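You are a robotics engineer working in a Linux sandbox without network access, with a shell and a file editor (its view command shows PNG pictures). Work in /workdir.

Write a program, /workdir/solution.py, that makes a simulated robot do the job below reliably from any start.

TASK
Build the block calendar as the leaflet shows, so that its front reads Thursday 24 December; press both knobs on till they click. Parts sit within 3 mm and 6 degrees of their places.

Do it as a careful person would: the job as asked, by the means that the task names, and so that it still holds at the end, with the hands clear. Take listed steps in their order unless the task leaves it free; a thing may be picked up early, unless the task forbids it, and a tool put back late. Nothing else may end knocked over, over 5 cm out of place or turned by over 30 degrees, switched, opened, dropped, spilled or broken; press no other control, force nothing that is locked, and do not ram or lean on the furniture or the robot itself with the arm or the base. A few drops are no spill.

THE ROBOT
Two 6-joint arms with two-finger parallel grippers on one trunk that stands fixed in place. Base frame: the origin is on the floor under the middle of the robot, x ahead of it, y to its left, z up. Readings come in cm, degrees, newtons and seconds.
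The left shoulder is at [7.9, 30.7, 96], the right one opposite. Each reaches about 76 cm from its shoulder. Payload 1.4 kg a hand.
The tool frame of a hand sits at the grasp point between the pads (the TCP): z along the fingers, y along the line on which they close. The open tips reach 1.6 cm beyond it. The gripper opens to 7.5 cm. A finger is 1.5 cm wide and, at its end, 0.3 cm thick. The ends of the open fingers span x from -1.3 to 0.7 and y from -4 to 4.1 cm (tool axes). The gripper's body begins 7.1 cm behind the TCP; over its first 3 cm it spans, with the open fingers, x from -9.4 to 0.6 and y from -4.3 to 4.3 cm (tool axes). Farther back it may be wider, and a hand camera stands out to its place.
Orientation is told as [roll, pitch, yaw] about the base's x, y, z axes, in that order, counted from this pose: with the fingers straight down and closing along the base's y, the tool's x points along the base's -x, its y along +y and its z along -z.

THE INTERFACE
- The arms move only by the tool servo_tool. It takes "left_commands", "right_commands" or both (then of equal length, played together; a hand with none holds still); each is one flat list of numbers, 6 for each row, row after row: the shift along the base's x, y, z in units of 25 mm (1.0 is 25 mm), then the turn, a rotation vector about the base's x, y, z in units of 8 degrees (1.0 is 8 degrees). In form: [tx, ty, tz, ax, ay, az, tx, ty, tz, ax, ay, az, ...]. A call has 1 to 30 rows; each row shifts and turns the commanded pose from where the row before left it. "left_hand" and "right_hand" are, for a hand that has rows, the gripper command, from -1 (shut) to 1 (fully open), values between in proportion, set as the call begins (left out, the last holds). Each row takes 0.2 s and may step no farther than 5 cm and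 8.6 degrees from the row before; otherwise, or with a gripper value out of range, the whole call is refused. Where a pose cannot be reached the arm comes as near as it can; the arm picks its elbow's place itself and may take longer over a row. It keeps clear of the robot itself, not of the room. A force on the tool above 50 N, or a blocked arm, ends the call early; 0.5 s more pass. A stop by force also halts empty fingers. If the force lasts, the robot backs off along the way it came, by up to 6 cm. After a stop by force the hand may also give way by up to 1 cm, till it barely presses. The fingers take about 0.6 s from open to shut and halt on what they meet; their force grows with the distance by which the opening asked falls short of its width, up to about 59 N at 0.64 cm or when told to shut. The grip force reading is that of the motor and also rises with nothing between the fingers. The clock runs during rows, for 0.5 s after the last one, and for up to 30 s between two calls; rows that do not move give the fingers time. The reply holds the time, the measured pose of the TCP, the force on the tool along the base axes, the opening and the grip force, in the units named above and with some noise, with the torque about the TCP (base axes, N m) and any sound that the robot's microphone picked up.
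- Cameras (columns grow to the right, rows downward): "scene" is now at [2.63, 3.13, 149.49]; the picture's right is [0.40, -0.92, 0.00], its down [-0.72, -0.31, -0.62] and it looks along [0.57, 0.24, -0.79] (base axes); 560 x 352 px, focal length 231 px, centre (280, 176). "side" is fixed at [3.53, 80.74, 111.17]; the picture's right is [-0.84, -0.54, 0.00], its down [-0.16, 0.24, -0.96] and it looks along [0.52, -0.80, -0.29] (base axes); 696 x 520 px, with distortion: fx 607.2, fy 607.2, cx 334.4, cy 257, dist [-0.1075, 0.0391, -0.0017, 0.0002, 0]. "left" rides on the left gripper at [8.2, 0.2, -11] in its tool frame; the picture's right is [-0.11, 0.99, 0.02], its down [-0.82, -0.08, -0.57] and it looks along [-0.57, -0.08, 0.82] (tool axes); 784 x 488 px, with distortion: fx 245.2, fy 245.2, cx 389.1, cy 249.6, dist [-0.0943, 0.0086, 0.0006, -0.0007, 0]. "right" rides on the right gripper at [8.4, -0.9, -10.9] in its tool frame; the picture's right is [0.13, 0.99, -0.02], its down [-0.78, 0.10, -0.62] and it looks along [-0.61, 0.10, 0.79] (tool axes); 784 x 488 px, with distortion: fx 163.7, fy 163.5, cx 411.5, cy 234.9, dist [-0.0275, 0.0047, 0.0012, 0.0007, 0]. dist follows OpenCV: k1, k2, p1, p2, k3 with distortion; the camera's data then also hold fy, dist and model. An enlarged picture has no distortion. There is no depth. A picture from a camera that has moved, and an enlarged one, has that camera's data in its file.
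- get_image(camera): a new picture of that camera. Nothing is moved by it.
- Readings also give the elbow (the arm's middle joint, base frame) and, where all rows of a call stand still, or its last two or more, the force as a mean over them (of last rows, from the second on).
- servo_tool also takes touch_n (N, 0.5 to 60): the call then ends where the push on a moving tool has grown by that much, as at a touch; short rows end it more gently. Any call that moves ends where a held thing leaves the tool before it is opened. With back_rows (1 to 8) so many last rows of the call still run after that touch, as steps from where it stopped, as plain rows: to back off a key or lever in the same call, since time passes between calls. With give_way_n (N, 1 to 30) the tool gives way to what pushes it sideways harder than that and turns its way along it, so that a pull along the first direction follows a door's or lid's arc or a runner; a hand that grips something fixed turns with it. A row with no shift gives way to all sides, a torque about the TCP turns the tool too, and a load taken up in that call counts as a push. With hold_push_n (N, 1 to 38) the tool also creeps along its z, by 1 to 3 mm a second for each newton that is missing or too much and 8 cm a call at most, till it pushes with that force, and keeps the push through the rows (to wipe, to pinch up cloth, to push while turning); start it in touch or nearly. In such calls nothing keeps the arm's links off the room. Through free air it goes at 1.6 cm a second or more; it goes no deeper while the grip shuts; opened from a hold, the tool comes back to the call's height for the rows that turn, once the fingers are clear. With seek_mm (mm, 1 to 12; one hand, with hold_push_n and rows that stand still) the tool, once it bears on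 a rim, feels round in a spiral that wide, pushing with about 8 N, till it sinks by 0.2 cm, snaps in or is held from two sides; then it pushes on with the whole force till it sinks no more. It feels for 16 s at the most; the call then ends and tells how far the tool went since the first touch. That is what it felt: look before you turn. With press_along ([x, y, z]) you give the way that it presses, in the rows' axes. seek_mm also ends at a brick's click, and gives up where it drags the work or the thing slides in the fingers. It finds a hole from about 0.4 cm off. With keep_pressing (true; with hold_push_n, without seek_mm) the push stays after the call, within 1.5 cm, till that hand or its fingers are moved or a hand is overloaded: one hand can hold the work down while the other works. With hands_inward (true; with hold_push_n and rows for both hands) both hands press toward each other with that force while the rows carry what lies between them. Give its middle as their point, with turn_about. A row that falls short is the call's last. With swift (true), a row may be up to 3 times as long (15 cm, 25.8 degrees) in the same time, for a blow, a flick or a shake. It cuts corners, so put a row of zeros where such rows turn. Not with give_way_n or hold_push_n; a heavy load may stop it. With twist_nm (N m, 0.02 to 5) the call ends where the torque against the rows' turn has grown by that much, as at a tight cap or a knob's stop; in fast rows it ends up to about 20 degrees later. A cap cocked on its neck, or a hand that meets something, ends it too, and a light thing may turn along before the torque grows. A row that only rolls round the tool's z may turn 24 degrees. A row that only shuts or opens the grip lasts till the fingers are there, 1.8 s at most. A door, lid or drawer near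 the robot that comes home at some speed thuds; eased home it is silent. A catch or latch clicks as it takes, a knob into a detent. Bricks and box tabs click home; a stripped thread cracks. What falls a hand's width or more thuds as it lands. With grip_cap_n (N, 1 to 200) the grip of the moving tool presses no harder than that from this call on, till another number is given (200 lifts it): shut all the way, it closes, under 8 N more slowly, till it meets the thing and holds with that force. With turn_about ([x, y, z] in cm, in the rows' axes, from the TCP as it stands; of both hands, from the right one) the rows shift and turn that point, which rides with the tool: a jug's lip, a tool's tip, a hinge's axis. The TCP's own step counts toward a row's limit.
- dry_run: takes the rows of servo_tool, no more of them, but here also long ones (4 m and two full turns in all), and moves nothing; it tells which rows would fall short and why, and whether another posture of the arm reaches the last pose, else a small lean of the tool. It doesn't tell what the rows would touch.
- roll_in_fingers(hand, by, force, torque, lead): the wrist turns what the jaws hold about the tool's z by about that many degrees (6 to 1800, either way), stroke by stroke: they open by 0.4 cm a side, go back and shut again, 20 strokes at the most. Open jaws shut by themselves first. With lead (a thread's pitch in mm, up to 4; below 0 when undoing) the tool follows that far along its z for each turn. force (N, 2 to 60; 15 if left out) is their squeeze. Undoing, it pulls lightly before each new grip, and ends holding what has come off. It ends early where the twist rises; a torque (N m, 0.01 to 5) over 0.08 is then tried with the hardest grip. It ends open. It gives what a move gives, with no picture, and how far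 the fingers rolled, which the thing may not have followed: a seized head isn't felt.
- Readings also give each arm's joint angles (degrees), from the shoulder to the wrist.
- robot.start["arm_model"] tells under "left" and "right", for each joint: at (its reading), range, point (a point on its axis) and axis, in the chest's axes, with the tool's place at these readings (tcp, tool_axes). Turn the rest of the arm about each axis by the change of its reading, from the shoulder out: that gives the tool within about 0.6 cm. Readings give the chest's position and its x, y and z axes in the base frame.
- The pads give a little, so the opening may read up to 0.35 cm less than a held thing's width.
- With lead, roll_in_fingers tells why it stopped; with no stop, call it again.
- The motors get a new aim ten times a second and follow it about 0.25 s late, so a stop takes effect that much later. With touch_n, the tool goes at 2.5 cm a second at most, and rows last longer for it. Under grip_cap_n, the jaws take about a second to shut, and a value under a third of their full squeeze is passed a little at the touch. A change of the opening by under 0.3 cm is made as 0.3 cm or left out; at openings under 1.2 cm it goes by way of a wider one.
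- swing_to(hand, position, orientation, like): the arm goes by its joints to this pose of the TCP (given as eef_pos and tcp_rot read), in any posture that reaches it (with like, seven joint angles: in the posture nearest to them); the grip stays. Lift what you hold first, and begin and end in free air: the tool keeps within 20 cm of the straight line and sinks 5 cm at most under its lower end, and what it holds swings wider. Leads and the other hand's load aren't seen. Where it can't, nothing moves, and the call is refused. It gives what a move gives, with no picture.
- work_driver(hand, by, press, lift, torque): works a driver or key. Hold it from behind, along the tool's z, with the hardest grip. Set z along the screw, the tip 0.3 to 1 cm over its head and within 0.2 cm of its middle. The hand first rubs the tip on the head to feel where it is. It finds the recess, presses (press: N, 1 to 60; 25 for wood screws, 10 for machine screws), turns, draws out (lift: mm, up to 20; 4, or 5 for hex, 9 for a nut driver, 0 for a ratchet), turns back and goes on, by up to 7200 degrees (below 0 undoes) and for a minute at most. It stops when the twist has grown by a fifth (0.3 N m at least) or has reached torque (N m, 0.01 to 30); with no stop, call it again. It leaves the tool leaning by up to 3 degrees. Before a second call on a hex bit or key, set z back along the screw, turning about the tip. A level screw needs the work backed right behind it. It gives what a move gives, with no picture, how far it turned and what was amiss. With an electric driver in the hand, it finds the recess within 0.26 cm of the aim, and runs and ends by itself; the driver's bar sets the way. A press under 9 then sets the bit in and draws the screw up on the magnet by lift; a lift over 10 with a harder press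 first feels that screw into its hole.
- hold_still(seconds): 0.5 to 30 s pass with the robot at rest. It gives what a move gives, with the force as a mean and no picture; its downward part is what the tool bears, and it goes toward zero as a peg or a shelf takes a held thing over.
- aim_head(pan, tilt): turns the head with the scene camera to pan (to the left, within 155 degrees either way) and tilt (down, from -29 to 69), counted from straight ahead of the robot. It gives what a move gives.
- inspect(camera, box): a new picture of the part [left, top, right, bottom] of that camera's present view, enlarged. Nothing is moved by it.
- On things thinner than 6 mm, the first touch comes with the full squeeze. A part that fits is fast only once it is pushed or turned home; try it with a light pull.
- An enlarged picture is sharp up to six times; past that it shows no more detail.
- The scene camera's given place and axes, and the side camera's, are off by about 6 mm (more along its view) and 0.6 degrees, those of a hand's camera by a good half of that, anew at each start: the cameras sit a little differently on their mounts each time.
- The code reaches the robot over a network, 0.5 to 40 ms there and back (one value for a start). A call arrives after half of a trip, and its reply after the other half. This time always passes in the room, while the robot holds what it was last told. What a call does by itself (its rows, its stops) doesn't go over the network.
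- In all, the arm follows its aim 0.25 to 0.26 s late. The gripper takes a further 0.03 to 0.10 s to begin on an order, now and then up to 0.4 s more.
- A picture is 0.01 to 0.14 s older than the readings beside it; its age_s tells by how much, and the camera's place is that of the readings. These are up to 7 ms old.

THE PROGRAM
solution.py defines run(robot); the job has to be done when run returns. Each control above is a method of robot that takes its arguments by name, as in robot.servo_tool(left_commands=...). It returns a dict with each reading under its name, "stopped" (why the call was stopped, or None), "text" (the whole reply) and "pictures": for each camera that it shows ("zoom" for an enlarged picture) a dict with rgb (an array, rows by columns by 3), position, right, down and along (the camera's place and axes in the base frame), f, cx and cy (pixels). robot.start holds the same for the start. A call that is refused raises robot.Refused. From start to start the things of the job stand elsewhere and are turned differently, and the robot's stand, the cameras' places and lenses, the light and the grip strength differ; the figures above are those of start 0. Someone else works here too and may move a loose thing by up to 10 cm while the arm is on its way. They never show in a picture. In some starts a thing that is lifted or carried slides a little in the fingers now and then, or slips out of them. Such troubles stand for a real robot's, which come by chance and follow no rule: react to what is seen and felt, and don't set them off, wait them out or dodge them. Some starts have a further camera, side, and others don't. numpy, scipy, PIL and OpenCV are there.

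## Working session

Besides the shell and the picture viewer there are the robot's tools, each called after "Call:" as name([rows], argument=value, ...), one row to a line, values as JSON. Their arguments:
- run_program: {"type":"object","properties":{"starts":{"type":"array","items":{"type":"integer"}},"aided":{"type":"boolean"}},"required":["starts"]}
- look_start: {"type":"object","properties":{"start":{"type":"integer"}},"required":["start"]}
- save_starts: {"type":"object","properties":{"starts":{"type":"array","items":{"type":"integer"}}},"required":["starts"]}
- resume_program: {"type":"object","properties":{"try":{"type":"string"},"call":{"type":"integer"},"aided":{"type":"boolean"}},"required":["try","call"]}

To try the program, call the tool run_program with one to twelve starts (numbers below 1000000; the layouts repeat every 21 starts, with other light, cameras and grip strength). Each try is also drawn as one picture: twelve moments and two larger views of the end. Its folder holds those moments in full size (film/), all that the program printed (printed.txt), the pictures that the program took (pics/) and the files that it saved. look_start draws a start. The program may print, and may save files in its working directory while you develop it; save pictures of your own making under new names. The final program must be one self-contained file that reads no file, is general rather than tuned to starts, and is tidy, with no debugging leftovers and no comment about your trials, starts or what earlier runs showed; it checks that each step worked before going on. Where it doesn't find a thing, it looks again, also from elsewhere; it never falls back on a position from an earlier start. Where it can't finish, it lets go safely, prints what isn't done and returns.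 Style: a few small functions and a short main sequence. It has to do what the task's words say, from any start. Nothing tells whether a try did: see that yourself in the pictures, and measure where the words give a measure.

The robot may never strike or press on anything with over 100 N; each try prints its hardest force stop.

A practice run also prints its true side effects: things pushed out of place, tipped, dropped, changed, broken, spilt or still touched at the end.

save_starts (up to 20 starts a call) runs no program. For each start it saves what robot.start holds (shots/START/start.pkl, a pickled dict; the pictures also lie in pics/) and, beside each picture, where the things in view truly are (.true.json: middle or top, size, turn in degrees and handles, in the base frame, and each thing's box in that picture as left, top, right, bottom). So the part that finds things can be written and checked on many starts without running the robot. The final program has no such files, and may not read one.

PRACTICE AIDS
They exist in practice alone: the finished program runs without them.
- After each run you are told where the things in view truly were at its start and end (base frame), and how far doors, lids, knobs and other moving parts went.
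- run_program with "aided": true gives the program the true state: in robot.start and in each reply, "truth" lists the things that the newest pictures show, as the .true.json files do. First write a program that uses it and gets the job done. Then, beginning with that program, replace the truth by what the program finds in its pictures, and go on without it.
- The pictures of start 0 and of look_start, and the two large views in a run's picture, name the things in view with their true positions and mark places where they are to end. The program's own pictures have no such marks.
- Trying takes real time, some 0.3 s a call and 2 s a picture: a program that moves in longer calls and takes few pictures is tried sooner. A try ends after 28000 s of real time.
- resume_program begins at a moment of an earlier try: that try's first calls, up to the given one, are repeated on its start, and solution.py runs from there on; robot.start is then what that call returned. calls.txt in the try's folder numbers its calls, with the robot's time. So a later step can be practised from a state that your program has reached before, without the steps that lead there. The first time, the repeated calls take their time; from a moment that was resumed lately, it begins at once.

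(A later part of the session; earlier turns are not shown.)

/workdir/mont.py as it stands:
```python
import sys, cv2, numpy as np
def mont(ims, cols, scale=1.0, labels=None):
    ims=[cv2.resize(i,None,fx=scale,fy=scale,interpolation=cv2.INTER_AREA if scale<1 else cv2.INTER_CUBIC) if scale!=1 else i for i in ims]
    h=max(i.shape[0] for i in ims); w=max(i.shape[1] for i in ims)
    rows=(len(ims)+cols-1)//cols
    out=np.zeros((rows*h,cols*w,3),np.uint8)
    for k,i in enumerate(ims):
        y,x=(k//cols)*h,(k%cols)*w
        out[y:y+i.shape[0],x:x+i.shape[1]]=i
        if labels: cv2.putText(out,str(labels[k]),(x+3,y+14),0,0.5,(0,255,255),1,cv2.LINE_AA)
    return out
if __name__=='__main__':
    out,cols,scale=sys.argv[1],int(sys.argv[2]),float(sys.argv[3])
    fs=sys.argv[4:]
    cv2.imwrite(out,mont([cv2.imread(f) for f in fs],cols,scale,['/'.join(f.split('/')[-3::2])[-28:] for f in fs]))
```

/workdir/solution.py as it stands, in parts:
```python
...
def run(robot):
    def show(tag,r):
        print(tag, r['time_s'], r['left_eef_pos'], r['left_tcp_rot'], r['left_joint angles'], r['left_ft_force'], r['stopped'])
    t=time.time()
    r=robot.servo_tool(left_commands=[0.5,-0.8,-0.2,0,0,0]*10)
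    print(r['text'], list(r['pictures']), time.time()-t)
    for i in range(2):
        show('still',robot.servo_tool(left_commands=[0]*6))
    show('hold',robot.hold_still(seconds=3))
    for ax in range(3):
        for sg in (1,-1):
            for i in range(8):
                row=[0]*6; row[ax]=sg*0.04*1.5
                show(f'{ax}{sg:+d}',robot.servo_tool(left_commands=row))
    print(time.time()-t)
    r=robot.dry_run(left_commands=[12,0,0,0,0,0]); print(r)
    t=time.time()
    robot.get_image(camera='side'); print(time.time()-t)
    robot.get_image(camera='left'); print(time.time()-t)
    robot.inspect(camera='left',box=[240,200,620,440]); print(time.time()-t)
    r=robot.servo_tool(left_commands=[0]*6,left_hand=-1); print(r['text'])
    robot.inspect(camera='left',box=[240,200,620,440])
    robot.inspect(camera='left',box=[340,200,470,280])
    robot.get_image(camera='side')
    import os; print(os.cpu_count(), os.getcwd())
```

```bash
cd /workdir; d=$(ls -d runs/* | tail -1); cat $d/printed.txt | cut -c1-700; ls $d/pics; python3 mont.py tmp/a.png 2 1 $(ls $d/pics/*.png | tail -6)
```

```text
time_s: 2.6
left_eef_pos: [38.15, 19.28, 90.93]
left_tcp_rot: [-0.1, 0.0, 0.1]
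left_ft_force: [-4.9, 1.4, -0.6]
left_moment: [-0.06, 0.02, -0.03]
left_grip_width: 7.51
left_grasp_force: 0.1
left_joint angles: [16.3, 25.4, 0.0, 89.4, 65.1, 89.9, 16.4]
left_elbow: [18.81, 26.31, 119.78]
right_eef_pos: [31.5, -34.77, 95.43]
right_tcp_rot: [-0.8, 0.9, -0.3]
right_ft_force: [0.2, 0.3, 0.4]
right_moment: [-0.01, 0.01, 0.0]
right_grip_width: 7.51
right_grasp_force: 0.1
right_joint angles: [-8.6, 7.7, 0.0, 102.4, 70.7, 90.9, -8.3]
right_elbow: [11.51, -30.8, 122.2]
left joints allow a turn about the tool's z of: [140.0, -100.0]
chest position: [-0.01, 0.01, 95.99]
chest axes: [[1.0, 0.0, 0.0], [0.0, 1.0, 0.0], [0.0, 0.0, 1.0]]
head pan, tilt: [23.4, 52.0] [] 1.0849699974060059
still 3.3 [38.15, 19.29, 90.94] [-0.1, 0.0, 0.0] [16.3, 25.4, 0.0, 89.5, 65.1, 89.9, 16.3] [-3.2, 1.9, -0.5] None
still 4.0 [38.15, 19.29, 90.94] [-0.1, 0.0, 0.0] [16.3, 25.4, 0.0, 89.5, 65.1, 89.9, 16.3] [-3.4, 2.7, -0.9] None
hold 7.5 [38.15, 19.29, 90.94] [-0.1, 0.0, 0.0] [16.3, 25.4, 0.0, 89.5, 65.1, 89.9, 16.3] [-3.5, 1.6, -0.9] None
0+1 8.2 [38.39, 19.23, 90.89] [-0.1, -0.1, 0.0] [16.3, 25.9, 0.0, 88.8, 65.1, 89.9, 16.3] [-3.5, 1.4, -1.0] None
0+1 8.9 [38.56, 19.2, 90.92] [-0.1, -0.2, 0.0] [16.3, 26.2, 0.0, 88.4, 65.2, 89.9, 16.3] [-3.0, 1.2, 0.1] None
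0+1 9.6 [38.69, 19.13, 90.93] [-0.1, -0.2, 0.0] [16.3, 26.5, 0.0, 87.9, 65.4, 89.9, 16.3] [-3.5, 1.4, -0.5] None
0+1 10.3 [38.79, 19.11, 90.96] [-0.1, -0.2, 0.0] [16.3, 26.7, 0.0, 87.5, 65.5, 89.9, 16.3] [-3.6, 0.5, -0.1] None
0+1 11.0 [38.98, 19.08, 90.98] [-0.1, -0.2, 0.0] [16.3, 27.1, 0.0, 87.0, 65.7, 89.9, 16.3] [-3.8, 1.8, -1.6] None
0+1 11.7 [39.16, 19.05, 90.93] [-0.1, -0.2, 0.1] [16.2, 27.5, 0.0, 86.4, 65.8, 89.9, 16.3] [-3.7, 0.3, 0.0] None
0+1 12.5 [39.39, 19.02, 90.96] [-0.2, -0.4, 0.1] [16.2, 27.9, 0.0, 85.8, 66.0, 89.9, 16.3] [1.0, 0.2, -0.6] None
0+1 13.2 [39.43, 18.98, 90.9] [-0.1, -0.2, 0.1] [16.2, 28.1, 0.0, 85.5, 66.1, 89.9, 16.3] [-2.4, 0.2, -0.2] None
0-1 13.9 [39.43, 19.0, 90.91] [-0.1, -0.2, 0.1] [16.2, 28.1, 0.0, 85.5, 66.1, 89.9, 16.3] [-1.6, 0.1, 0.5] None
0-1 14.6 [39.45, 18.99, 90.91] [-0.1, -0.3, 0.1] [16.2, 28.1, 0.0, 85.6, 66.0, 89.9, 16.3] [2.7, 0.2, 1.9] None
0-1 15.3 [39.41, 18.93, 90.89] [-0.1, -0.3, 0.0] [16.3, 28.0, 0.0, 85.6, 66.0, 89.9, 16.3] [5.4, -0.4, 2.4] None
0-1 16.0 [39.05, 19.07, 90.66] [0.1, 0.4, 0.1] [16.2, 28.0, 0.0, 86.4, 66.0, 89.9, 16.3] [2.2, -0.5, 0.6] None
0-1 16.7 [38.91, 19.08, 90.55] [0.1, 0.7, 0.0] [16.3, 28.0, 0.0, 86.7, 66.0, 89.9, 16.3] [3.3, -0.4, 0.3] None
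0-1 17.4 [38.69, 19.12, 90.4] [0.3, 1.1, 0.0] [16.3, 28.0, 0.0, 87.1, 66.0, 89.9, 16.3] [3.9, -0.4, 0.8] None
0-1 18.1 [38.46, 19.16, 90.43] [0.3, 1.1, 0.0] [16.4, 27.5, 0.0, 87.8, 65.8, 89.9, 16.4] [4.2, -0.8, 0.3] None
0-1 18.9 [38.3, 19.2, 90.4] [0.3, 1.2, 0.0] [16.4, 27.2, 0.0, 88.3, 65.7, 89.9, 16.4] [3.7, -0.4, 1.0] None
1+1 19.6 [38.23, 19.28, 90.46] [0.3, 1.1, 0.1] [16.3, 26.9, 0.0, 88.6, 65.6, 89.9, 16.4] [6.2, -2.4, 0.9] None
1+1 20.3 [38.23, 19.29, 90.44] [0.3, 1.2, 0.1] [16.2, 27.0, 0.0, 88.6, 65.7, 89.9, 16.4] [3.3, -2.1, -0.2] None
1+1 21.0 [38.23, 19.36, 90.43] [0.3, 1.2, 0.2] [16.2, 27.0, 0.0, 88.6, 65.7, 89.9, 16.4] [2.8, -1.3, 0.4] None
1+1 21.7 [38.23, 19.4, 90.49] [0.3, 1.1, 0.3] [16.1, 26.8, 0.0, 88.7, 65.6, 90.0, 16.3] [4.4, -2.0, 0.4] None
1+1 22.4 [38.18, 19.51, 90.5] [0.3, 1.2, 0.3] [16.0, 26.7, 0.0, 88.9, 65.6, 90.0, 16.3] [3.3, -2.5, 0.0] None
1+1 23.1 [38.22, 19.68, 90.48] [0.3, 1.2, 0.3] [15.7, 26.7, 0.0, 88.9, 65.6, 90.0, 16.0] [3.0, -1.2, 0.2] None
1+1 23.8 [38.19, 19.92, 90.49] [0.3, 1.1, 0.4] [15.4, 26.4, 0.0, 89.2, 65.5, 90.0, 15.8] [3.7, -0.6, 0.4] None
1+1 24.5 [38.2, 20.03, 90.47] [0.3, 1.2, 0.4] [15.2, 26.4, 0.0, 89.2, 65.5, 90.0, 15.6] [3.5, -1.2, -0.5] None
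1-1 25.2 [38.19, 20.0, 90.47] [0.3, 1.2, 0.4] [15.2, 26.5, 0.0, 89.2, 65.5, 90.0, 15.6] [2.9, -0.8, -0.2] None
1-1 26.0 [38.18, 19.93, 90.47] [0.3, 1.2, 0.3] [15.3, 26.5, 0.0, 89.2, 65.5, 90.0, 15.6] [1.4, -0.5, 0.4] None
1-1 26.7 [38.15, 19.83, 90.51] [0.3, 1.2, 0.2] [15.5, 26.4, 0.0, 89.2, 65.6, 90.0, 15.7] [3.3, -0.9, 0.1] None
1-1 27.4 [38.15, 19.83, 90.5] [0.3, 1.2, 0.2] [15.5, 26.5, 0.0, 89.2, 65.6, 90.0, 15.7] [1.6, -0.4, 0.3] None
1-1 28.1 [38.13, 19.77, 90.48] [0.3, 1.2, 0.1] [15.6, 26.5, 0.0, 89.2, 65.6, 90.0, 15.7] [1.9, 0.1, 0.1] None
1-1 28.8 [38.09, 19.58, 90.49] [0.3, 1.2, 0.0] [15.9, 26.5, 0.0, 89.2, 65.6, 89.9, 15.9] [-0.3, 0.9, -1.0] None
1-1 29.5 [38.02, 19.36, 90.48] [0.3, 1.2, 0.0] [16.2, 26.5, 0.0, 89.2, 65.6, 89.9, 16.2] [-1.7, 1.5, -0.7] None
1-1 30.2 [38.0, 19.27, 90.5] [0.3, 1.2, 0.0] [16.4, 26.5, 0.0, 89.2, 65.5, 89.9, 16.4] [-1.5, 0.6, -2.0] None
2+1 30.9 [38.03, 19.2, 90.57] [0.2, 1.1, 0.0] [16.5, 26.4, 0.0, 89.1, 65.6, 89.9, 16.5] [-0.5, 0.4, -1.6] None
2+1 31.6 [38.16, 19.14, 90.65] [0.2, 0.9, 0.0] [16.5, 26.5, 0.0, 88.8, 65.7, 89.9, 16.5] [-1.0, 0.1, -1.7] None
2+1 32.4 [38.15, 19.15, 90.7] [0.2, 0.9, 0.0] [16.5, 26.5, 0.0, 88.7, 65.8, 89.9, 16.5] [-1.5, -0.1, -1.0] None
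2+1 33.1 [38.16, 19.16, 90.83] [0.2, 0.9, 0.0] [16.5, 26.5, 0.0, 88.4, 66.1, 89.9, 16.5] [-1.4, 1.4, -2.3] None
2+1 33.8 [38.23, 19.15, 91.01] [0.2, 0.8, 0.0] [16.5, 26.5, 0.0, 87.9, 66.4, 89.9, 16.5] [-1.5, 0.1, -1.1] None
2+1 34.5 [38.22, 19.14, 91.08] [0.2, 0.9, 0.0] [16.5, 26.5, 0.0, 87.7, 66.7, 89.9, 16.5] [-3.6, 0.9, -2.6] None
2+1 35.2 [38.25, 19.14, 91.19] [0.2, 0.9, 0.0] [16.5, 26.5, 0.0, 87.4, 66.9, 89.9, 16.5] [-2.6, 2.3, -1.9] None
2+1 35.9 [38.23, 19.14, 91.36] [0.2, 1.0, 0.0] [16.5, 26.5, 0.0, 87.2, 67.4, 89.9, 16.5] [-0.8, 0.2, -1.8] None
2-1 36.6 [38.26, 19.13, 91.35] [0.2, 0.9, 0.0] [16.5, 26.5, 0.0, 87.2, 67.3, 89.9, 16.5] [-0.5, -0.3, -0.8] None
2-1 37.3 [38.27, 19.11, 91.35] [0.2, 0.8, 0.0] [16.5, 26.5, 0.0, 87.2, 67.2, 89.9, 16.5] [0.1, 0.5, -0.9] None
2-1 38.0 [38.29, 19.11, 91.33] [0.2, 0.8, 0.0] [16.5, 26.5, 0.0, 87.2, 67.2, 89.9, 16.5] [1.6, -0.6, -0.2] None
2-1 38.8 [38.3, 19.12, 91.31] [0.2, 0.8, 0.0] [16.5, 26.5, 0.0, 87.2, 67.1, 89.9, 16.5] [2.6, 0.1, 1.1] None
2-1 39.5 [38.32, 19.1, 91.29] [0.1, 0.7, 0.0] [16.5, 26.5, 0.0, 87.3, 67.0, 89.9, 16.5] [3.4, -0.4, 0.0] None
2-1 40.2 [38.39, 19.06, 91.16] [0.1, 0.5, 0.0] [16.5, 26.5, 0.0, 87.5, 66.6, 89.9, 16.5] [1.8, -0.5, 0.5] None
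2-1 40.9 [38.28, 19.09, 91.0] [0.1, 0.6, 0.0] [16.5, 26.5, 0.0, 87.9, 66.3, 89.9, 16.5] [1.8, 0.7, 0.6] None
2-1 41.6 [38.35, 19.08, 90.93] [0.1, 0.5, 0.0] [16.5, 26.5, 0.0, 88.0, 66.0, 89.9, 16.5] [1.2, -1.1, 0.0] None
17.262957096099854
{'stopped': None, 'text': 'left hand would fall short: row 1 (row 1: joint 4 at its end (1 is at the shoulder); short by 18.9 cm and 0.0 degrees; no clear posture reaches the last pose from here)', 'left hand would fall short': 'row 1 (row 1: joint 4 at its end (1 is at the shoulder); short by 18.9 cm and 0.0 degrees; no clear posture reaches the last pose from here)', 'pictures': {}}
0.5594391822814941
1.1549630165100098
1.6852362155914307
time_s: 42.8
left_eef_pos: [38.37, 19.14, 90.84]
left_tcp_rot: [0.3, 0.4, 0.0]
left_ft_force: [1.6, -0.5, 0.1]
left_mean force: [2.07, -0.15, 0.79]
left_moment: [-0.07, 0.04, -0.03]
left_grip_width: 0.0
left_grasp_force: 42.6
left_joint angles: [16.5, 26.5, 0.0, 88.2, 65.7, 90.2, 16.5]
left_elbow: [19.19, 26.11, 119.6]
right_eef_pos: [31.5, -34.77, 95.43]
right_tcp_rot: [-0.8, 0.9, -0.3]
right_ft_force: [-0.5, 0.0, -1.0]
right_mean force: [-0.01, -0.06, 0.06]
right_moment: [-0.04, -0.01, 0.01]
right_grip_width: 7.51
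right_grasp_force: 0.1
right_joint angles: [-8.6, 7.7, 0.0, 102.4, 70.7, 90.9, -8.3]
right_elbow: [11.51, -30.8, 122.2]
left joints allow a turn about the tool's z of: [140.0, -100.0]
chest position: [-0.01, 0.01, 95.99]
chest axes: [[1.0, 0.0, 0.0], [0.0, 1.0, 0.0], [0.0, 0.0, 1.0]]
head pan, tilt: [23.4, 52.0]
2 /workdir/runs/003_start0
000_left.json
000_left.png
000_right.json
000_right.png
000_scene.json
000_scene.png
000_side.json
000_side.png
061_side.json
061_side.png
062_left.json
062_left.png
063_zoom.json
063_zoom.png
065_zoom.json
065_zoom.png
066_zoom.json
066_zoom.png
067_side.json
067_side.png
```

View /workdir/tmp/a.png

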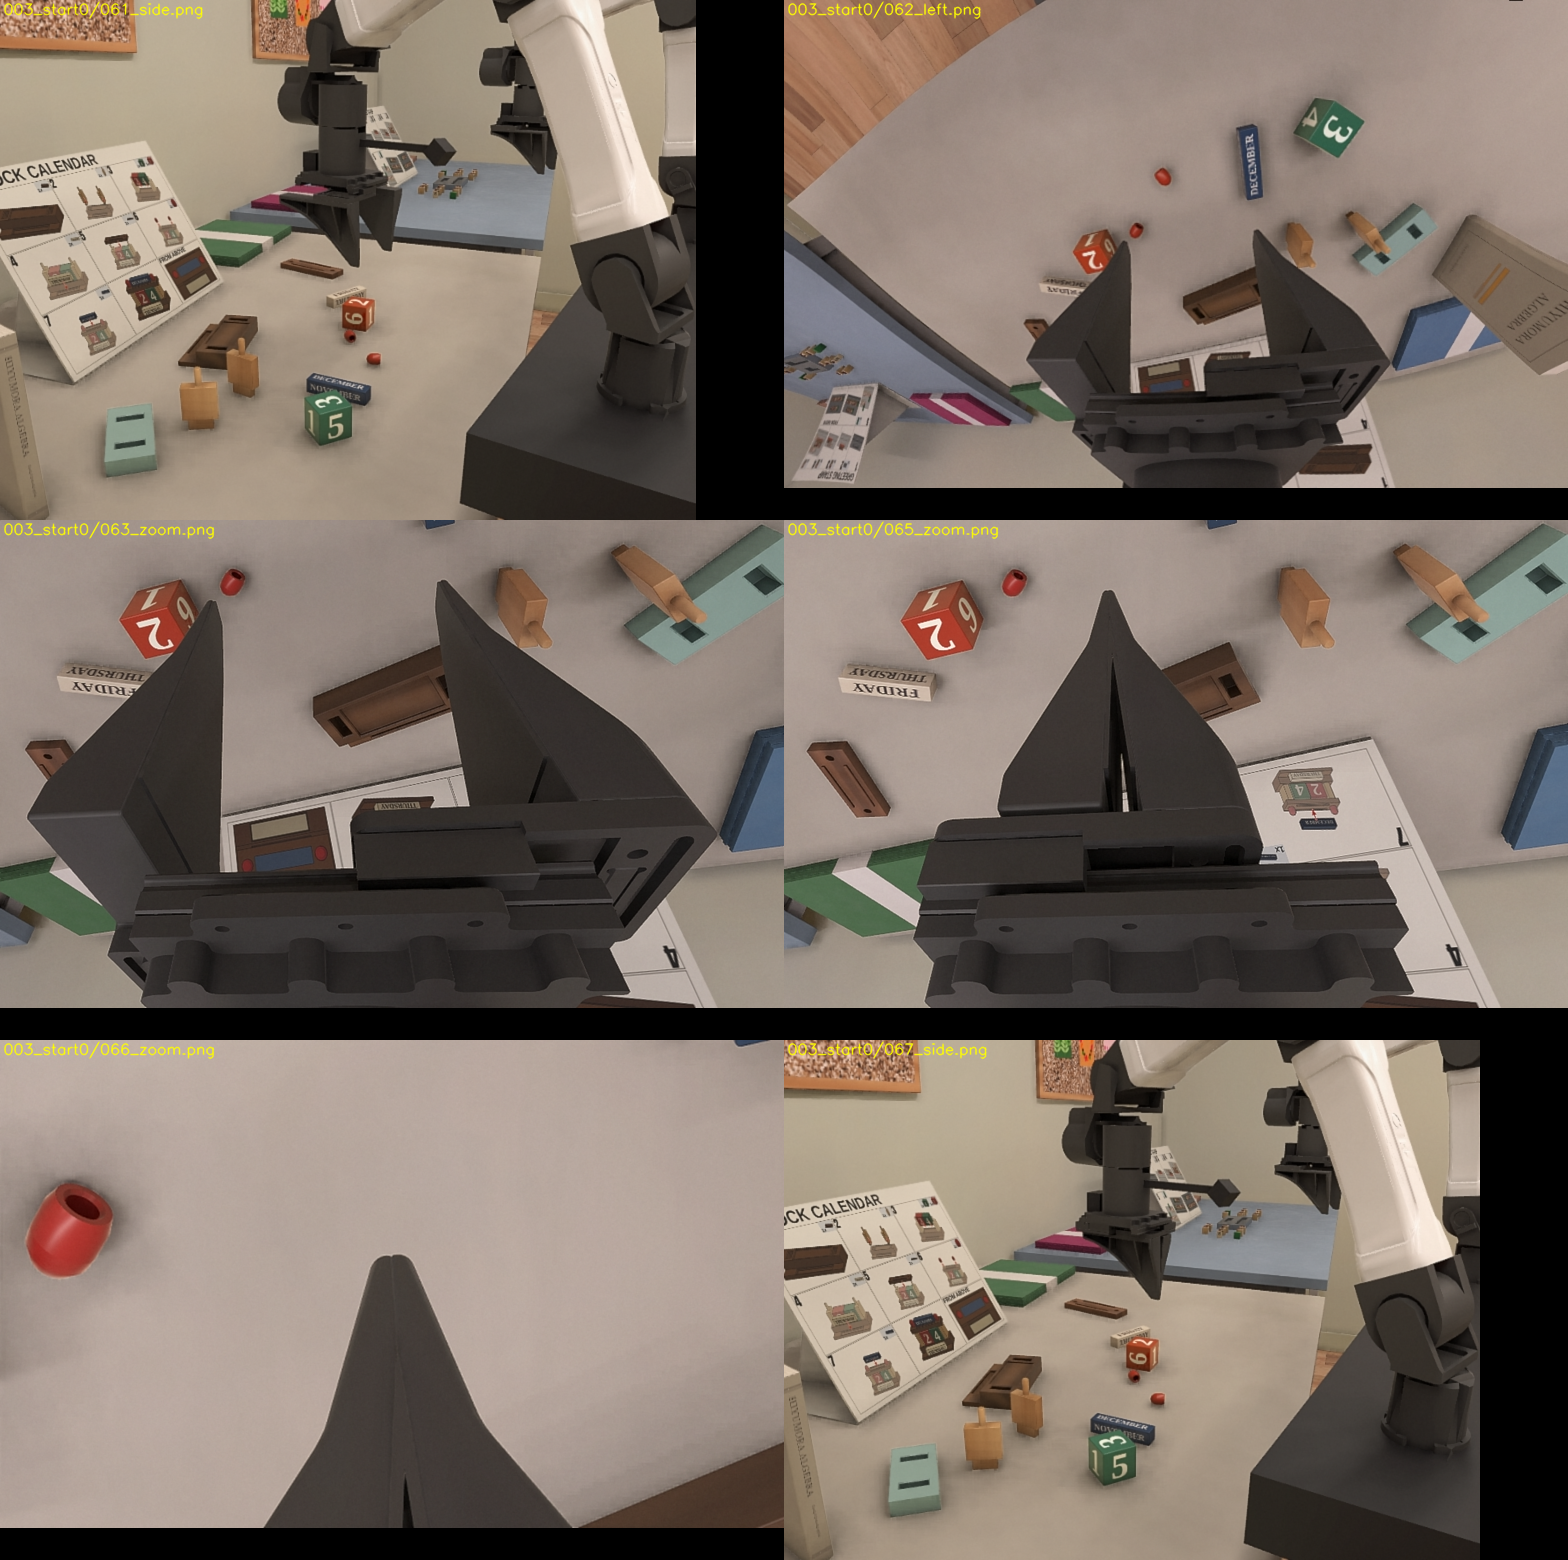

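```bash
cd /workdir; mkdir -p src exp
cat > src/a_geom.py <<'E'
import itertools

import cv2
import numpy as np
from scipy import ndimage
from scipy.spatial.transform import Rotation

X, Y, Z = np.eye(3)
rad = np.radians


# ---------------------------------------------------------------- poses (4 x 4, in cm and radians)

def pose(shift=(0, 0, 0), turn=(0, 0, 0)):
    """Poses from shifts and rotation vectors; both may be stacks."""
    shift, turn = np.broadcast_arrays(np.asarray(shift, float), np.asarray(turn, float))
    out = np.zeros(shift.shape[:-1] + (4, 4))
    out[..., :3, :3] = Rotation.from_rotvec(turn.reshape(-1, 3).copy()).as_matrix().reshape(shift.shape + (3,))
    out[..., :3, 3] = shift
    out[..., 3, 3] = 1
    return out


inv = np.linalg.inv


def apply(T, points):
    return points @ np.swapaxes(T[..., :3, :3], -1, -2) + T[..., None, :3, 3]


def gap(a, b):
    """Shift and rotation vector, in the outer axes, that take pose a to pose b."""
    turn = Rotation.from_matrix(b[..., :3, :3] @ np.swapaxes(a[..., :3, :3], -1, -2)).as_rotvec()
    return np.concatenate([b[..., :3, 3] - a[..., :3, 3], turn], -1)


def moved(T, step):
    """The inverse of gap: pose T, shifted and turned about its own origin."""
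    step = np.asarray(step, float)
    out = pose(turn=step[..., 3:]) @ T
    out[..., :3, 3] = T[..., :3, 3] + step[..., :3]
    return out


def norm(v):
    return np.linalg.norm(v, axis=-1)


def unit(v):
    return v / np.maximum(norm(v), 1e-9)[..., None]


def dot(a, b):
    return (a * b).sum(-1)


def angle(a, b, axis):
    """Signed angle from a to b about the axis."""
    return np.arctan2(dot(np.cross(a, b), axis), dot(a, b) - dot(a, axis) * dot(b, axis))
E
cat > src/b_kin.py <<'E'
# ---------------------------------------------------------------- kinematics

JOINTS = [0, 1, 3, 4, 5, 6]


class Chain:
    """One arm: a turntable, three parallel hinges and a two-axis wrist."""

    def __init__(self, model, chest):
        self.rest = rad(model["at"])[JOINTS]
        self.limits = rad(model["range"])[JOINTS]
        self.points = np.array(model["point"])[JOINTS] + chest
        self.axes = unit(np.array(model["axis"])[JOINTS])
        turn = Rotation.from_matrix(np.transpose(model["tool_axes"])).as_rotvec()
        self.tool = pose(np.add(model["tcp"], chest), turn)
        self.wrist = self.points[4] + self.axes[4] * dot(self.points[5] - self.points[4], self.axes[4])
        self.out = np.cross(self.axes[1], Z)

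    def links(self, q):
        """How each link has moved from the rest posture."""
        T, links = np.eye(4), []
        for j, (point, axis) in enumerate(zip(self.points, self.axes)):
            T = T @ pose(point, (q - self.rest)[..., j, None] * axis) @ pose(-point)
            links.append(T)
        return links

    def forward(self, q):
        return self.links(q)[-1] @ self.tool

    def inverse(self, T):
        """Joint angles for tool poses, and the least room to a joint's end (below 0: out of reach)."""
        base, shoulder, elbow, hinge = self.points[:4]
        across = self.axes[1]
        change = T @ inv(self.tool)
        R = change[..., :3, :3]
        wrist = R @ self.wrist + change[..., :3, 3] - base
        swing = angle(self.out, wrist, self.axes[0])
        back = pose(turn=-swing[..., None] * self.axes[0])[..., :3, :3]
        R, wrist = back @ R, (back @ wrist[..., None])[..., 0] + base
        pitch = angle(self.axes[5], R @ self.axes[5], across)
        tilt = pose(turn=pitch[..., None] * across)[..., :3, :3]
        span = wrist + tilt @ (hinge - self.wrist) - shoulder
        upper, fore, length = norm(elbow - shoulder), norm(hinge - elbow), norm(span)
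        bend = np.arccos(np.clip((length ** 2 - upper ** 2 - fore ** 2) / (2 * upper * fore), -1, 1))
        lift = angle(elbow - shoulder, span, across) - np.arctan2(fore * np.sin(bend), upper + fore * np.cos(bend))
        fold = bend - angle(elbow - shoulder, hinge - elbow, across)
        R = np.swapaxes(tilt, -1, -2) @ R
        yaw = angle(self.axes[5], R @ self.axes[5], self.axes[4])
        roll = angle(self.axes[4] @ R, self.axes[4], self.axes[5])
        q = self.rest + np.stack([swing, lift, fold, pitch - lift - fold, yaw, roll], -1)
        middle = self.limits.mean(1)
        q = (q - middle + np.pi) % (2 * np.pi) - np.pi + middle
        room = np.minimum(q - self.limits[:, 0], self.limits[:, 1] - q).min(-1)
        return q, np.minimum(room, bend - rad(15))
E
cat > exp/arm0.py <<'E'
class Arm:
    def __init__(self, robot, side):
        self.robot, self.side = robot, side
        self.chain = Chain(robot.start["arm_model"][side], robot.start["chest position"])
        self.note(robot.start)
        self.aim = self.read.copy()
    def note(self, r):
        s=self.side
        self.read = pose(r[s+"_eef_pos"], Rotation.from_euler("xyz", r[s+"_tcp_rot"], degrees=True).as_rotvec())
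        self.q = rad(r[s+"_joint angles"])[JOINTS]
        self.width = r[s+"_grip_width"]; self.force=np.array(r[s+"_ft_force"]); self.reply=r
    def play(self, poses, opening=None, **kw):
        poses=np.array(poses)
        rows = gap(np.concatenate([self.aim[None], poses[:-1]]), poses) / np.repeat([2.5, rad(8)], 3)
        if opening is not None: kw[self.side+"_hand"]=float(np.clip(opening/3.75-1,-1,1))
        for i in range(0,len(rows),30):
            self.note(self.robot.servo_tool(**{self.side+"_commands": rows[i:i+30].ravel().tolist()}, **kw))
            if self.reply['stopped']: print('STOPPED', self.reply['stopped'])
        self.aim=poses[-1]
    def sweep(self, q, **kw):
        q0=self.chain.inverse(self.aim)[0]
        for n in itertools.count(1):
            P=self.chain.forward(np.linspace(q0,q,n+1))
            g=gap(P[:-1],P[1:])
            if norm(g[:,:3]).max()<3.5 and norm(g[:,3:]).max()<rad(8): break
        self.play(P[1:],**kw)
    def go(self,T,**kw):
        q,room=self.chain.inverse(T)
        assert room>0,(np.degrees(q),room)
        self.sweep(q,**kw)
    def line(self,T,step=1.0,**kw):
        g=gap(self.aim,T); n=int(max(norm(g[:3])/step,norm(g[3:])/rad(7)))+1
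        self.play(moved(self.aim,np.linspace(0,1,n+1)[1:,None]*g),**kw)
    def park(self):
        q=self.q.copy(); q[1:]=rad([-30,110,75,90,0]); self.sweep(q)
        q[0]=rad(-80); self.sweep(q)
DOWN=pose(turn=np.pi*Y)
def toolpose(p,yaw=0,tilt=0):
    return pose(p,rad(yaw)*Z)@pose(turn=-rad(tilt)*Y)@DOWN
def proj(c,P):
    d=np.atleast_2d(P)-c['position']; x,y,z=d@c['right'],d@c['down'],d@c['along']; x,y=x/z,y/z
    if 'dist' in c:
        k1,k2,p1,p2,k3=c['dist']; r=x*x+y*y; k=1+k1*r+k2*r*r
        x,y=x*k+2*p1*x*y+p2*(r+2*x*x),y*k+p1*(r+2*y*y)+2*p2*x*y
    return np.stack([c['f']*x+c['cx'],c.get('fy',c['f'])*y+c['cy']],-1)
def zoom(robot,cam,full,P,k):
    h,w=full['rgb'].shape[:2]; u,v=proj(full,np.array(P,float))[0]
    u=np.clip(u,w/2/k,w-w/2/k); v=np.clip(v,h/2/k,h-h/2/k)
    return robot.inspect(camera=cam,box=[float(a) for a in (u-w/2/k,v-h/2/k,u+w/2/k,v+h/2/k)])
import pickle,time
np.set_printoptions(precision=2,suppress=True,linewidth=200)
E
cat > exp/survey0.py <<'E'
def run(robot):
    arms=[Arm(robot,s) for s in('left','right')]
    for a in arms:
        a.park(); print(gap(a.read,a.chain.forward(a.q)), np.degrees(a.chain.inverse(a.read)[0]-a.q))
    r=robot.aim_head(pan=0,tilt=58)
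    r=robot.get_image(camera='scene'); full=r['pictures']['scene']
    out={'start':{k:v for k,v in robot.start.items() if k!='pictures'},'full':full,'truth':r['truth'],'tiles':[],'close':[],'side':[]}
    for y in (40,5,-30):
        for x in (66,36):
            out['tiles'].append(zoom(robot,'scene',full,[x,y,74],720/full['f'])['pictures']['zoom'])
    for t in r['truth']:
        if t['name'].split()[-1] in('plinth','cube','bar','post','rail','knob'):
            out['close'].append((t,zoom(robot,'scene',full,t['centre'],6)['pictures']['zoom']))
    pickle.dump(out,open('survey.pkl','wb'))
E
cat src/a_geom.py src/b_kin.py exp/arm0.py exp/survey0.py > solution.py
python3 - <<'E'
exec(open('/workdir/solution.py').read())
d=pickle.load(open('/workdir/shots/0/start.pkl','rb'))
for s in('left','right'):
    c=Chain(d['arm_model'][s],d['chest position'])
    q=np.random.uniform(c.limits[:,0],c.limits[:,1],(1000,6)); q[:,0]*=.5; q[:,1]=np.abs(q[:,1])*.5; q[:,2]=np.clip(q[:,2],.5,2)
    q2,room=c.inverse(c.forward(q)); print(np.percentile(np.degrees(np.abs(q2-q)).max(1),[50,90,99]))
    print(c.forward(rad([-80,-30,110,75,90,0])), norm(np.diff(c.points,axis=0)), apply(inv(c.tool),c.wrist[None]), np.degrees(angle(c.points[2]-c.points[1],c.points[3]-c.points[2],c.axes[1])-c.rest[2]))
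E
```

```text
[0.01 0.06 0.15]
[[ -0.16  -0.98   0.07   9.12]
 [ -0.89   0.17   0.42  47.79]
 [ -0.42  -0.    -0.91 105.38]
 [  0.     0.     0.     1.  ]] [ 4.55 26.4  25.23  8.39  5.3 ] [[ -4.4   -0.01 -16.63]] -13.758864018176382
[0.01 0.05 0.14]
[[ -0.16   0.98   0.07   9.13]
 [  0.89   0.17  -0.42 -47.78]
 [ -0.42  -0.    -0.91 105.38]
 [  0.     0.     0.     1.  ]] [ 4.55 26.4  25.23  8.39  5.3 ] [[ -4.39  -0.   -16.63]] -13.729994950949859
```

Call:
look_start(start=21)

```text
time_s: 0.0
left_eef_pos: [25.1, 37.86, 95.75]
left_tcp_rot: [0.7, 0.1, 0.5]
left_ft_force: [-0.4, -0.2, -0.1]
left_moment: [0.02, 0.02, 0.01]
left_grip_width: 7.5
left_grasp_force: 0.0
left_joint angles: [-18.2, -5.1, 0.0, 114.6, 70.4, 90.7, -17.6]
left_elbow: [5.71, 29.88, 122.3]
right_eef_pos: [31.5, -34.71, 95.48]
right_tcp_rot: [-0.5, 1.0, -0.3]
right_ft_force: [-0.1, 0.9, 0.6]
right_moment: [0.02, -0.01, 0.04]
right_grip_width: 7.5
right_grasp_force: 0.2
right_joint angles: [-8.6, 7.8, 0.0, 102.1, 71.0, 90.6, -8.3]
right_elbow: [11.51, -30.82, 122.19]
chest position: [0.01, -0.01, 95.99]
chest axes: [[1.0, -0.0003, 0.0], [0.0003, 1.0, 0.0], [0.0, 0.0, 1.0]]
head pan, tilt: [8.8, 52.0]
pictures: runs/004_start21/pics/000_scene.png, runs/004_start21/pics/000_right.png, runs/004_start21/pics/000_left.png, runs/004_start21/pics/000_side.png
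```

View /workdir/runs/004_start21/pics/000_scene.png

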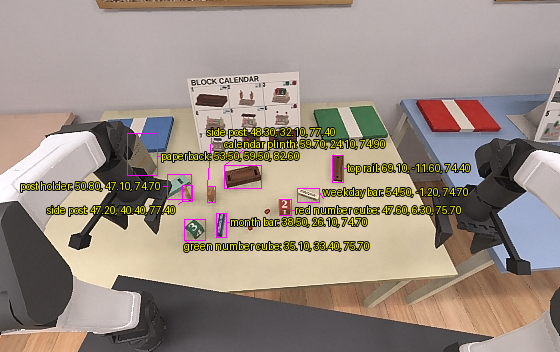

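Call:
run_program(starts=[21,3,1], aided=true)

```text
start 21: the program ran to its end; ended at 10 s after 22 calls; force stops 0; side effects: none; picture: runs/005_start21/film.png
truly, at the start (base frame, cm): calendar plinth middle [59.7, 24.1, 74.9], turned 115.0 degrees; red number cube middle [47.6, 6.3, 75.7], turned -80.0 degrees; green number cube middle [35.1, 33.4, 75.7], turned -30.0 degrees; weekday bar middle [54.5, -1.2, 74.7], turned -104.0 degrees; month bar middle [38.5, 26.1, 74.7], turned -172.0 degrees; side post middle [47.2, 40.4, 77.4], turned 130.0 degrees; side post middle [48.3, 32.1, 77.4], turned -88.0 degrees; top rail middle [69.1, -11.6, 74.4], turned 179.0 degrees; red knob middle [39.1, 16.5, 74.5], turned 24.0 degrees; red knob middle [45.8, 11.9, 74.5], turned -38.0 degrees; post holder middle [50.8, 47.1, 74.7], turned -39.0 degrees; paperback middle [53.5, 59.5, 82.6], turned -92.0 degrees
truly, at the end (base frame, cm): calendar plinth middle [59.7, 24.1, 74.9], turned 115.0 degrees; red number cube middle [47.6, 6.3, 75.7], turned -80.0 degrees; green number cube middle [35.1, 33.4, 75.7], turned -30.0 degrees; weekday bar middle [54.5, -1.2, 74.7], turned -104.0 degrees; month bar middle [38.5, 26.1, 74.7], turned -172.0 degrees; side post middle [47.2, 40.4, 77.4], turned 130.0 degrees; side post middle [48.3, 32.1, 77.4], turned -88.0 degrees; top rail middle [69.1, -11.6, 74.4], turned 179.0 degrees; red knob middle [39.1, 16.5, 74.5], turned 24.0 degrees; red knob middle [45.8, 11.9, 74.5], turned -38.0 degrees
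[ 0.03 -0.01 -0.02  2.89 -0.89 -0.87] [-11.47 124.76 -18.98  74.22   0.7   46.69]
[ 0.    0.01 -0.03 -3.05 -0.64  0.42] [  1.85 122.62 -23.92  81.18   8.46  24.9 ]

start 3: the program ran to its end; ended at 11 s after 22 calls; force stops 0; side effects: none; picture: runs/005_start3/film.png
truly, at the start (base frame, cm): calendar plinth middle [49.6, 18.3, 75.2], turned 126.0 degrees; red number cube middle [67.5, 19.6, 75.9], turned -53.0 degrees; green number cube middle [43.6, 3.9, 75.9], turned 103.0 degrees; weekday bar middle [46.0, -12.8, 74.9], turned 63.0 degrees; month bar middle [39.2, 32.8, 74.9], turned -63.0 degrees; side post middle [51.0, 32.2, 77.7], turned 74.0 degrees; side post middle [46.5, 45.2, 77.7], turned 16.0 degrees; top rail middle [70.7, -12.7, 74.6], turned 131.0 degrees; red knob middle [61.3, 17.1, 74.7], turned 98.0 degrees; paperback middle [32.7, 47.3, 82.8], turned -127.0 degrees; post holder middle [55.1, 44.0, 74.9], turned -51.0 degrees
truly, at the end (base frame, cm): calendar plinth middle [49.6, 18.3, 75.2], turned 126.0 degrees; red number cube middle [67.5, 19.6, 75.9], turned -53.0 degrees; green number cube middle [43.6, 3.9, 75.9], turned 103.0 degrees; weekday bar middle [46.0, -12.8, 74.9], turned 63.0 degrees; month bar middle [39.2, 32.8, 74.9], turned -63.0 degrees; side post middle [51.0, 32.2, 77.7], turned 74.0 degrees; side post middle [46.5, 45.2, 77.7], turned 16.0 degrees; top rail middle [70.7, -12.7, 74.6], turned 131.0 degrees; red knob middle [61.3, 17.1, 74.7], turned 98.0 degrees; red knob middle [60.6, -7.7, 74.7], turned -139.0 degrees; paperback middle [32.7, 47.3, 82.8], turned -127.0 degrees
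[-0.01 -0.   -0.    3.07 -0.68  0.03] [ 35.88 113.37 -20.67  74.85  50.27  46.31]
[ 0.03 -0.02 -0.01 -3.02 -0.63  0.6 ] [ -5.47 122.76 -23.65  80.93   1.89  28.14]

start 1: the program ran to its end; ended at 11 s after 22 calls; force stops 0; side effects: none; picture: runs/005_start1/film.png
truly, at the start (base frame, cm): 
truly, at the end (base frame, cm): calendar plinth middle [49.4, 8.0, 75.2], turned -29.0 degrees; red number cube middle [36.1, 6.1, 76.1], turned -38.0 degrees; green number cube middle [52.4, -5.6, 76.1], turned 86.0 degrees; weekday bar middle [62.4, -16.0, 74.9], turned 85.0 degrees; month bar middle [50.6, 30.4, 74.9], turned 139.0 degrees; side post middle [29.8, 2.1, 78.0], turned 36.0 degrees; side post middle [45.1, 18.2, 78.0], turned -56.0 degrees; top rail middle [65.1, -5.2, 74.6], turned -50.0 degrees; red knob middle [51.3, -23.7, 74.7], turned -76.0 degrees; red knob middle [35.3, -7.2, 74.7], turned -145.0 degrees
[-0.02  0.01  0.    2.95 -0.18  1.05] [ 41.9  100.09 -19.02  85.8   49.59  -6.66]
[-0.02 -0.    0.02  2.79  0.78 -1.22] [-34.27 122.46 -23.19  76.63 -23.25  38.71]
```

```bash
cd /workdir; sed -i 's/degrees=True).as_rotvec())$/degrees=True).as_rotvec()) @ DOWN/' exp/arm0.py; sed -i 's/a.park(); print.*/a.park(); assert np.abs(gap(a.read,a.chain.forward(a.q))).max()<.2/' exp/survey0.py; cat src/a_geom.py src/b_kin.py exp/arm0.py exp/survey0.py > solution.py; rm -rf runs/005*; df -h /workdir | tail -1
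```

```text
/dev/vda        252G  1.5G   80G   2% /
```

Call:
run_program(starts=[21,3,1], aided=true)

```text
start 21: the program ran to its end; ended at 8 s after 22 calls; force stops 0; side effects: none; picture: runs/006_start21/film.png
truly, at the start (base frame, cm): calendar plinth middle [59.7, 24.1, 74.9], turned 115.0 degrees; red number cube middle [47.6, 6.3, 75.7], turned -80.0 degrees; green number cube middle [35.1, 33.4, 75.7], turned -30.0 degrees; weekday bar middle [54.5, -1.2, 74.7], turned -104.0 degrees; month bar middle [38.5, 26.1, 74.7], turned -172.0 degrees; side post middle [47.2, 40.4, 77.4], turned 130.0 degrees; side post middle [48.3, 32.1, 77.4], turned -88.0 degrees; top rail middle [69.1, -11.6, 74.4], turned 179.0 degrees; red knob middle [39.1, 16.5, 74.5], turned 24.0 degrees; red knob middle [45.8, 11.9, 74.5], turned -38.0 degrees; post holder middle [50.8, 47.1, 74.7], turned -39.0 degrees; paperback middle [53.5, 59.5, 82.6], turned -92.0 degrees
truly, at the end (base frame, cm): calendar plinth middle [59.7, 24.1, 74.9], turned 115.0 degrees; red number cube middle [47.6, 6.3, 75.7], turned -80.0 degrees; green number cube middle [35.1, 33.4, 75.7], turned -30.0 degrees; weekday bar middle [54.5, -1.2, 74.7], turned -104.0 degrees; month bar middle [38.5, 26.1, 74.7], turned -172.0 degrees; side post middle [47.2, 40.4, 77.4], turned 130.0 degrees; side post middle [48.3, 32.1, 77.4], turned -88.0 degrees; top rail middle [69.1, -11.6, 74.4], turned 179.0 degrees; red knob middle [39.1, 16.5, 74.5], turned 24.0 degrees; red knob middle [45.8, 11.9, 74.5], turned -38.0 degrees

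start 3: the program ran to its end; ended at 9 s after 21 calls; force stops 0; side effects: none; picture: runs/006_start3/film.png
truly, at the start (base frame, cm): calendar plinth middle [49.6, 18.3, 75.2], turned 126.0 degrees; red number cube middle [67.5, 19.6, 75.9], turned -53.0 degrees; green number cube middle [43.6, 3.9, 75.9], turned 103.0 degrees; weekday bar middle [46.0, -12.8, 74.9], turned 63.0 degrees; month bar middle [39.2, 32.8, 74.9], turned -63.0 degrees; side post middle [51.0, 32.2, 77.7], turned 74.0 degrees; side post middle [46.5, 45.2, 77.7], turned 16.0 degrees; top rail middle [70.7, -12.7, 74.6], turned 131.0 degrees; red knob middle [61.3, 17.1, 74.7], turned 98.0 degrees; paperback middle [32.7, 47.3, 82.8], turned -127.0 degrees; post holder middle [55.1, 44.0, 74.9], turned -51.0 degrees
truly, at the end (base frame, cm): calendar plinth middle [49.6, 18.3, 75.2], turned 126.0 degrees; red number cube middle [67.5, 19.6, 75.9], turned -53.0 degrees; green number cube middle [43.6, 3.9, 75.9], turned 103.0 degrees; weekday bar middle [46.0, -12.8, 74.9], turned 63.0 degrees; month bar middle [39.2, 32.8, 74.9], turned -63.0 degrees; side post middle [51.0, 32.2, 77.7], turned 74.0 degrees; side post middle [46.5, 45.2, 77.7], turned 16.0 degrees; top rail middle [70.7, -12.7, 74.6], turned 131.0 degrees; red knob middle [61.3, 17.1, 74.7], turned 98.0 degrees; paperback middle [32.7, 47.3, 82.8], turned -127.0 degrees

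start 1: the program ran to its end; ended at 10 s after 22 calls; force stops 0; side effects: none; picture: runs/006_start1/film.png
truly, at the start (base frame, cm): 
truly, at the end (base frame, cm): calendar plinth middle [49.4, 8.0, 75.2], turned -29.0 degrees; red number cube middle [36.1, 6.1, 76.1], turned -38.0 degrees; green number cube middle [52.4, -5.6, 76.1], turned 86.0 degrees; weekday bar middle [62.4, -16.0, 74.9], turned 85.0 degrees; month bar middle [50.6, 30.4, 74.9], turned 139.0 degrees; side post middle [29.8, 2.1, 78.0], turned 36.0 degrees; side post middle [45.1, 18.2, 78.0], turned -56.0 degrees; top rail middle [65.1, -5.2, 74.6], turned -50.0 degrees; red knob middle [51.3, -23.7, 74.7], turned -76.0 degrees; red knob middle [35.3, -7.2, 74.7], turned -145.0 degrees
```

```bash
cd /workdir; ls runs/006_start3/pics/*.png | xargs -n1 basename | tr '\n' ' '; python3 mont.py tmp/a.png 3 1 runs/006_*/pics/006_scene.png runs/006_start3/pics/0{07,09,11,08,10,12,13,14,16}_zoom.png
```

```text
000_left.png 000_right.png 000_scene.png 000_side.png 007_scene.png 008_zoom.png 009_zoom.png 010_zoom.png 011_zoom.png 012_zoom.png 013_zoom.png 014_zoom.png 015_zoom.png 016_zoom.png 017_zoom.png 018_zoom.png 019_zoom.png 020_zoom.png 021_zoom.png 022_zoom.png [ WARN:0@0.007] global loadsave.cpp:275 findDecoder imread_('runs/006_*/pics/006_scene.png'): can't open/read file: check file path/integrity
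[ WARN:0@0.007] global loadsave.cpp:275 findDecoder imread_('runs/006_start3/pics/007_zoom.png'): can't open/read file: check file path/integrity
Traceback (most recent call last):
  File "/workdir/mont.py", line 15, in <module>
    cv2.imwrite(out,mont([cv2.imread(f) for f in fs],cols,scale,['/'.join(f.split('/')[-3::2])[-28:] for f in fs]))
                    ~~~~^^^^^^^^^^^^^^^^^^^^^^^^^^^^^^^^^^^^^^^^^^^^^^^^^^^^^^^^^^^^^^^^^^^^^^^^^^^^^^^^^^^^^^^^^^
  File "/workdir/mont.py", line 4, in mont
    h=max(i.shape[0] for i in ims); w=max(i.shape[1] for i in ims)
  File "/workdir/mont.py", line 4, in <genexpr>
    h=max(i.shape[0] for i in ims); w=max(i.shape[1] for i in ims)
          ^^^^^^^
AttributeError: 'NoneType' object has no attribute 'shape'
```

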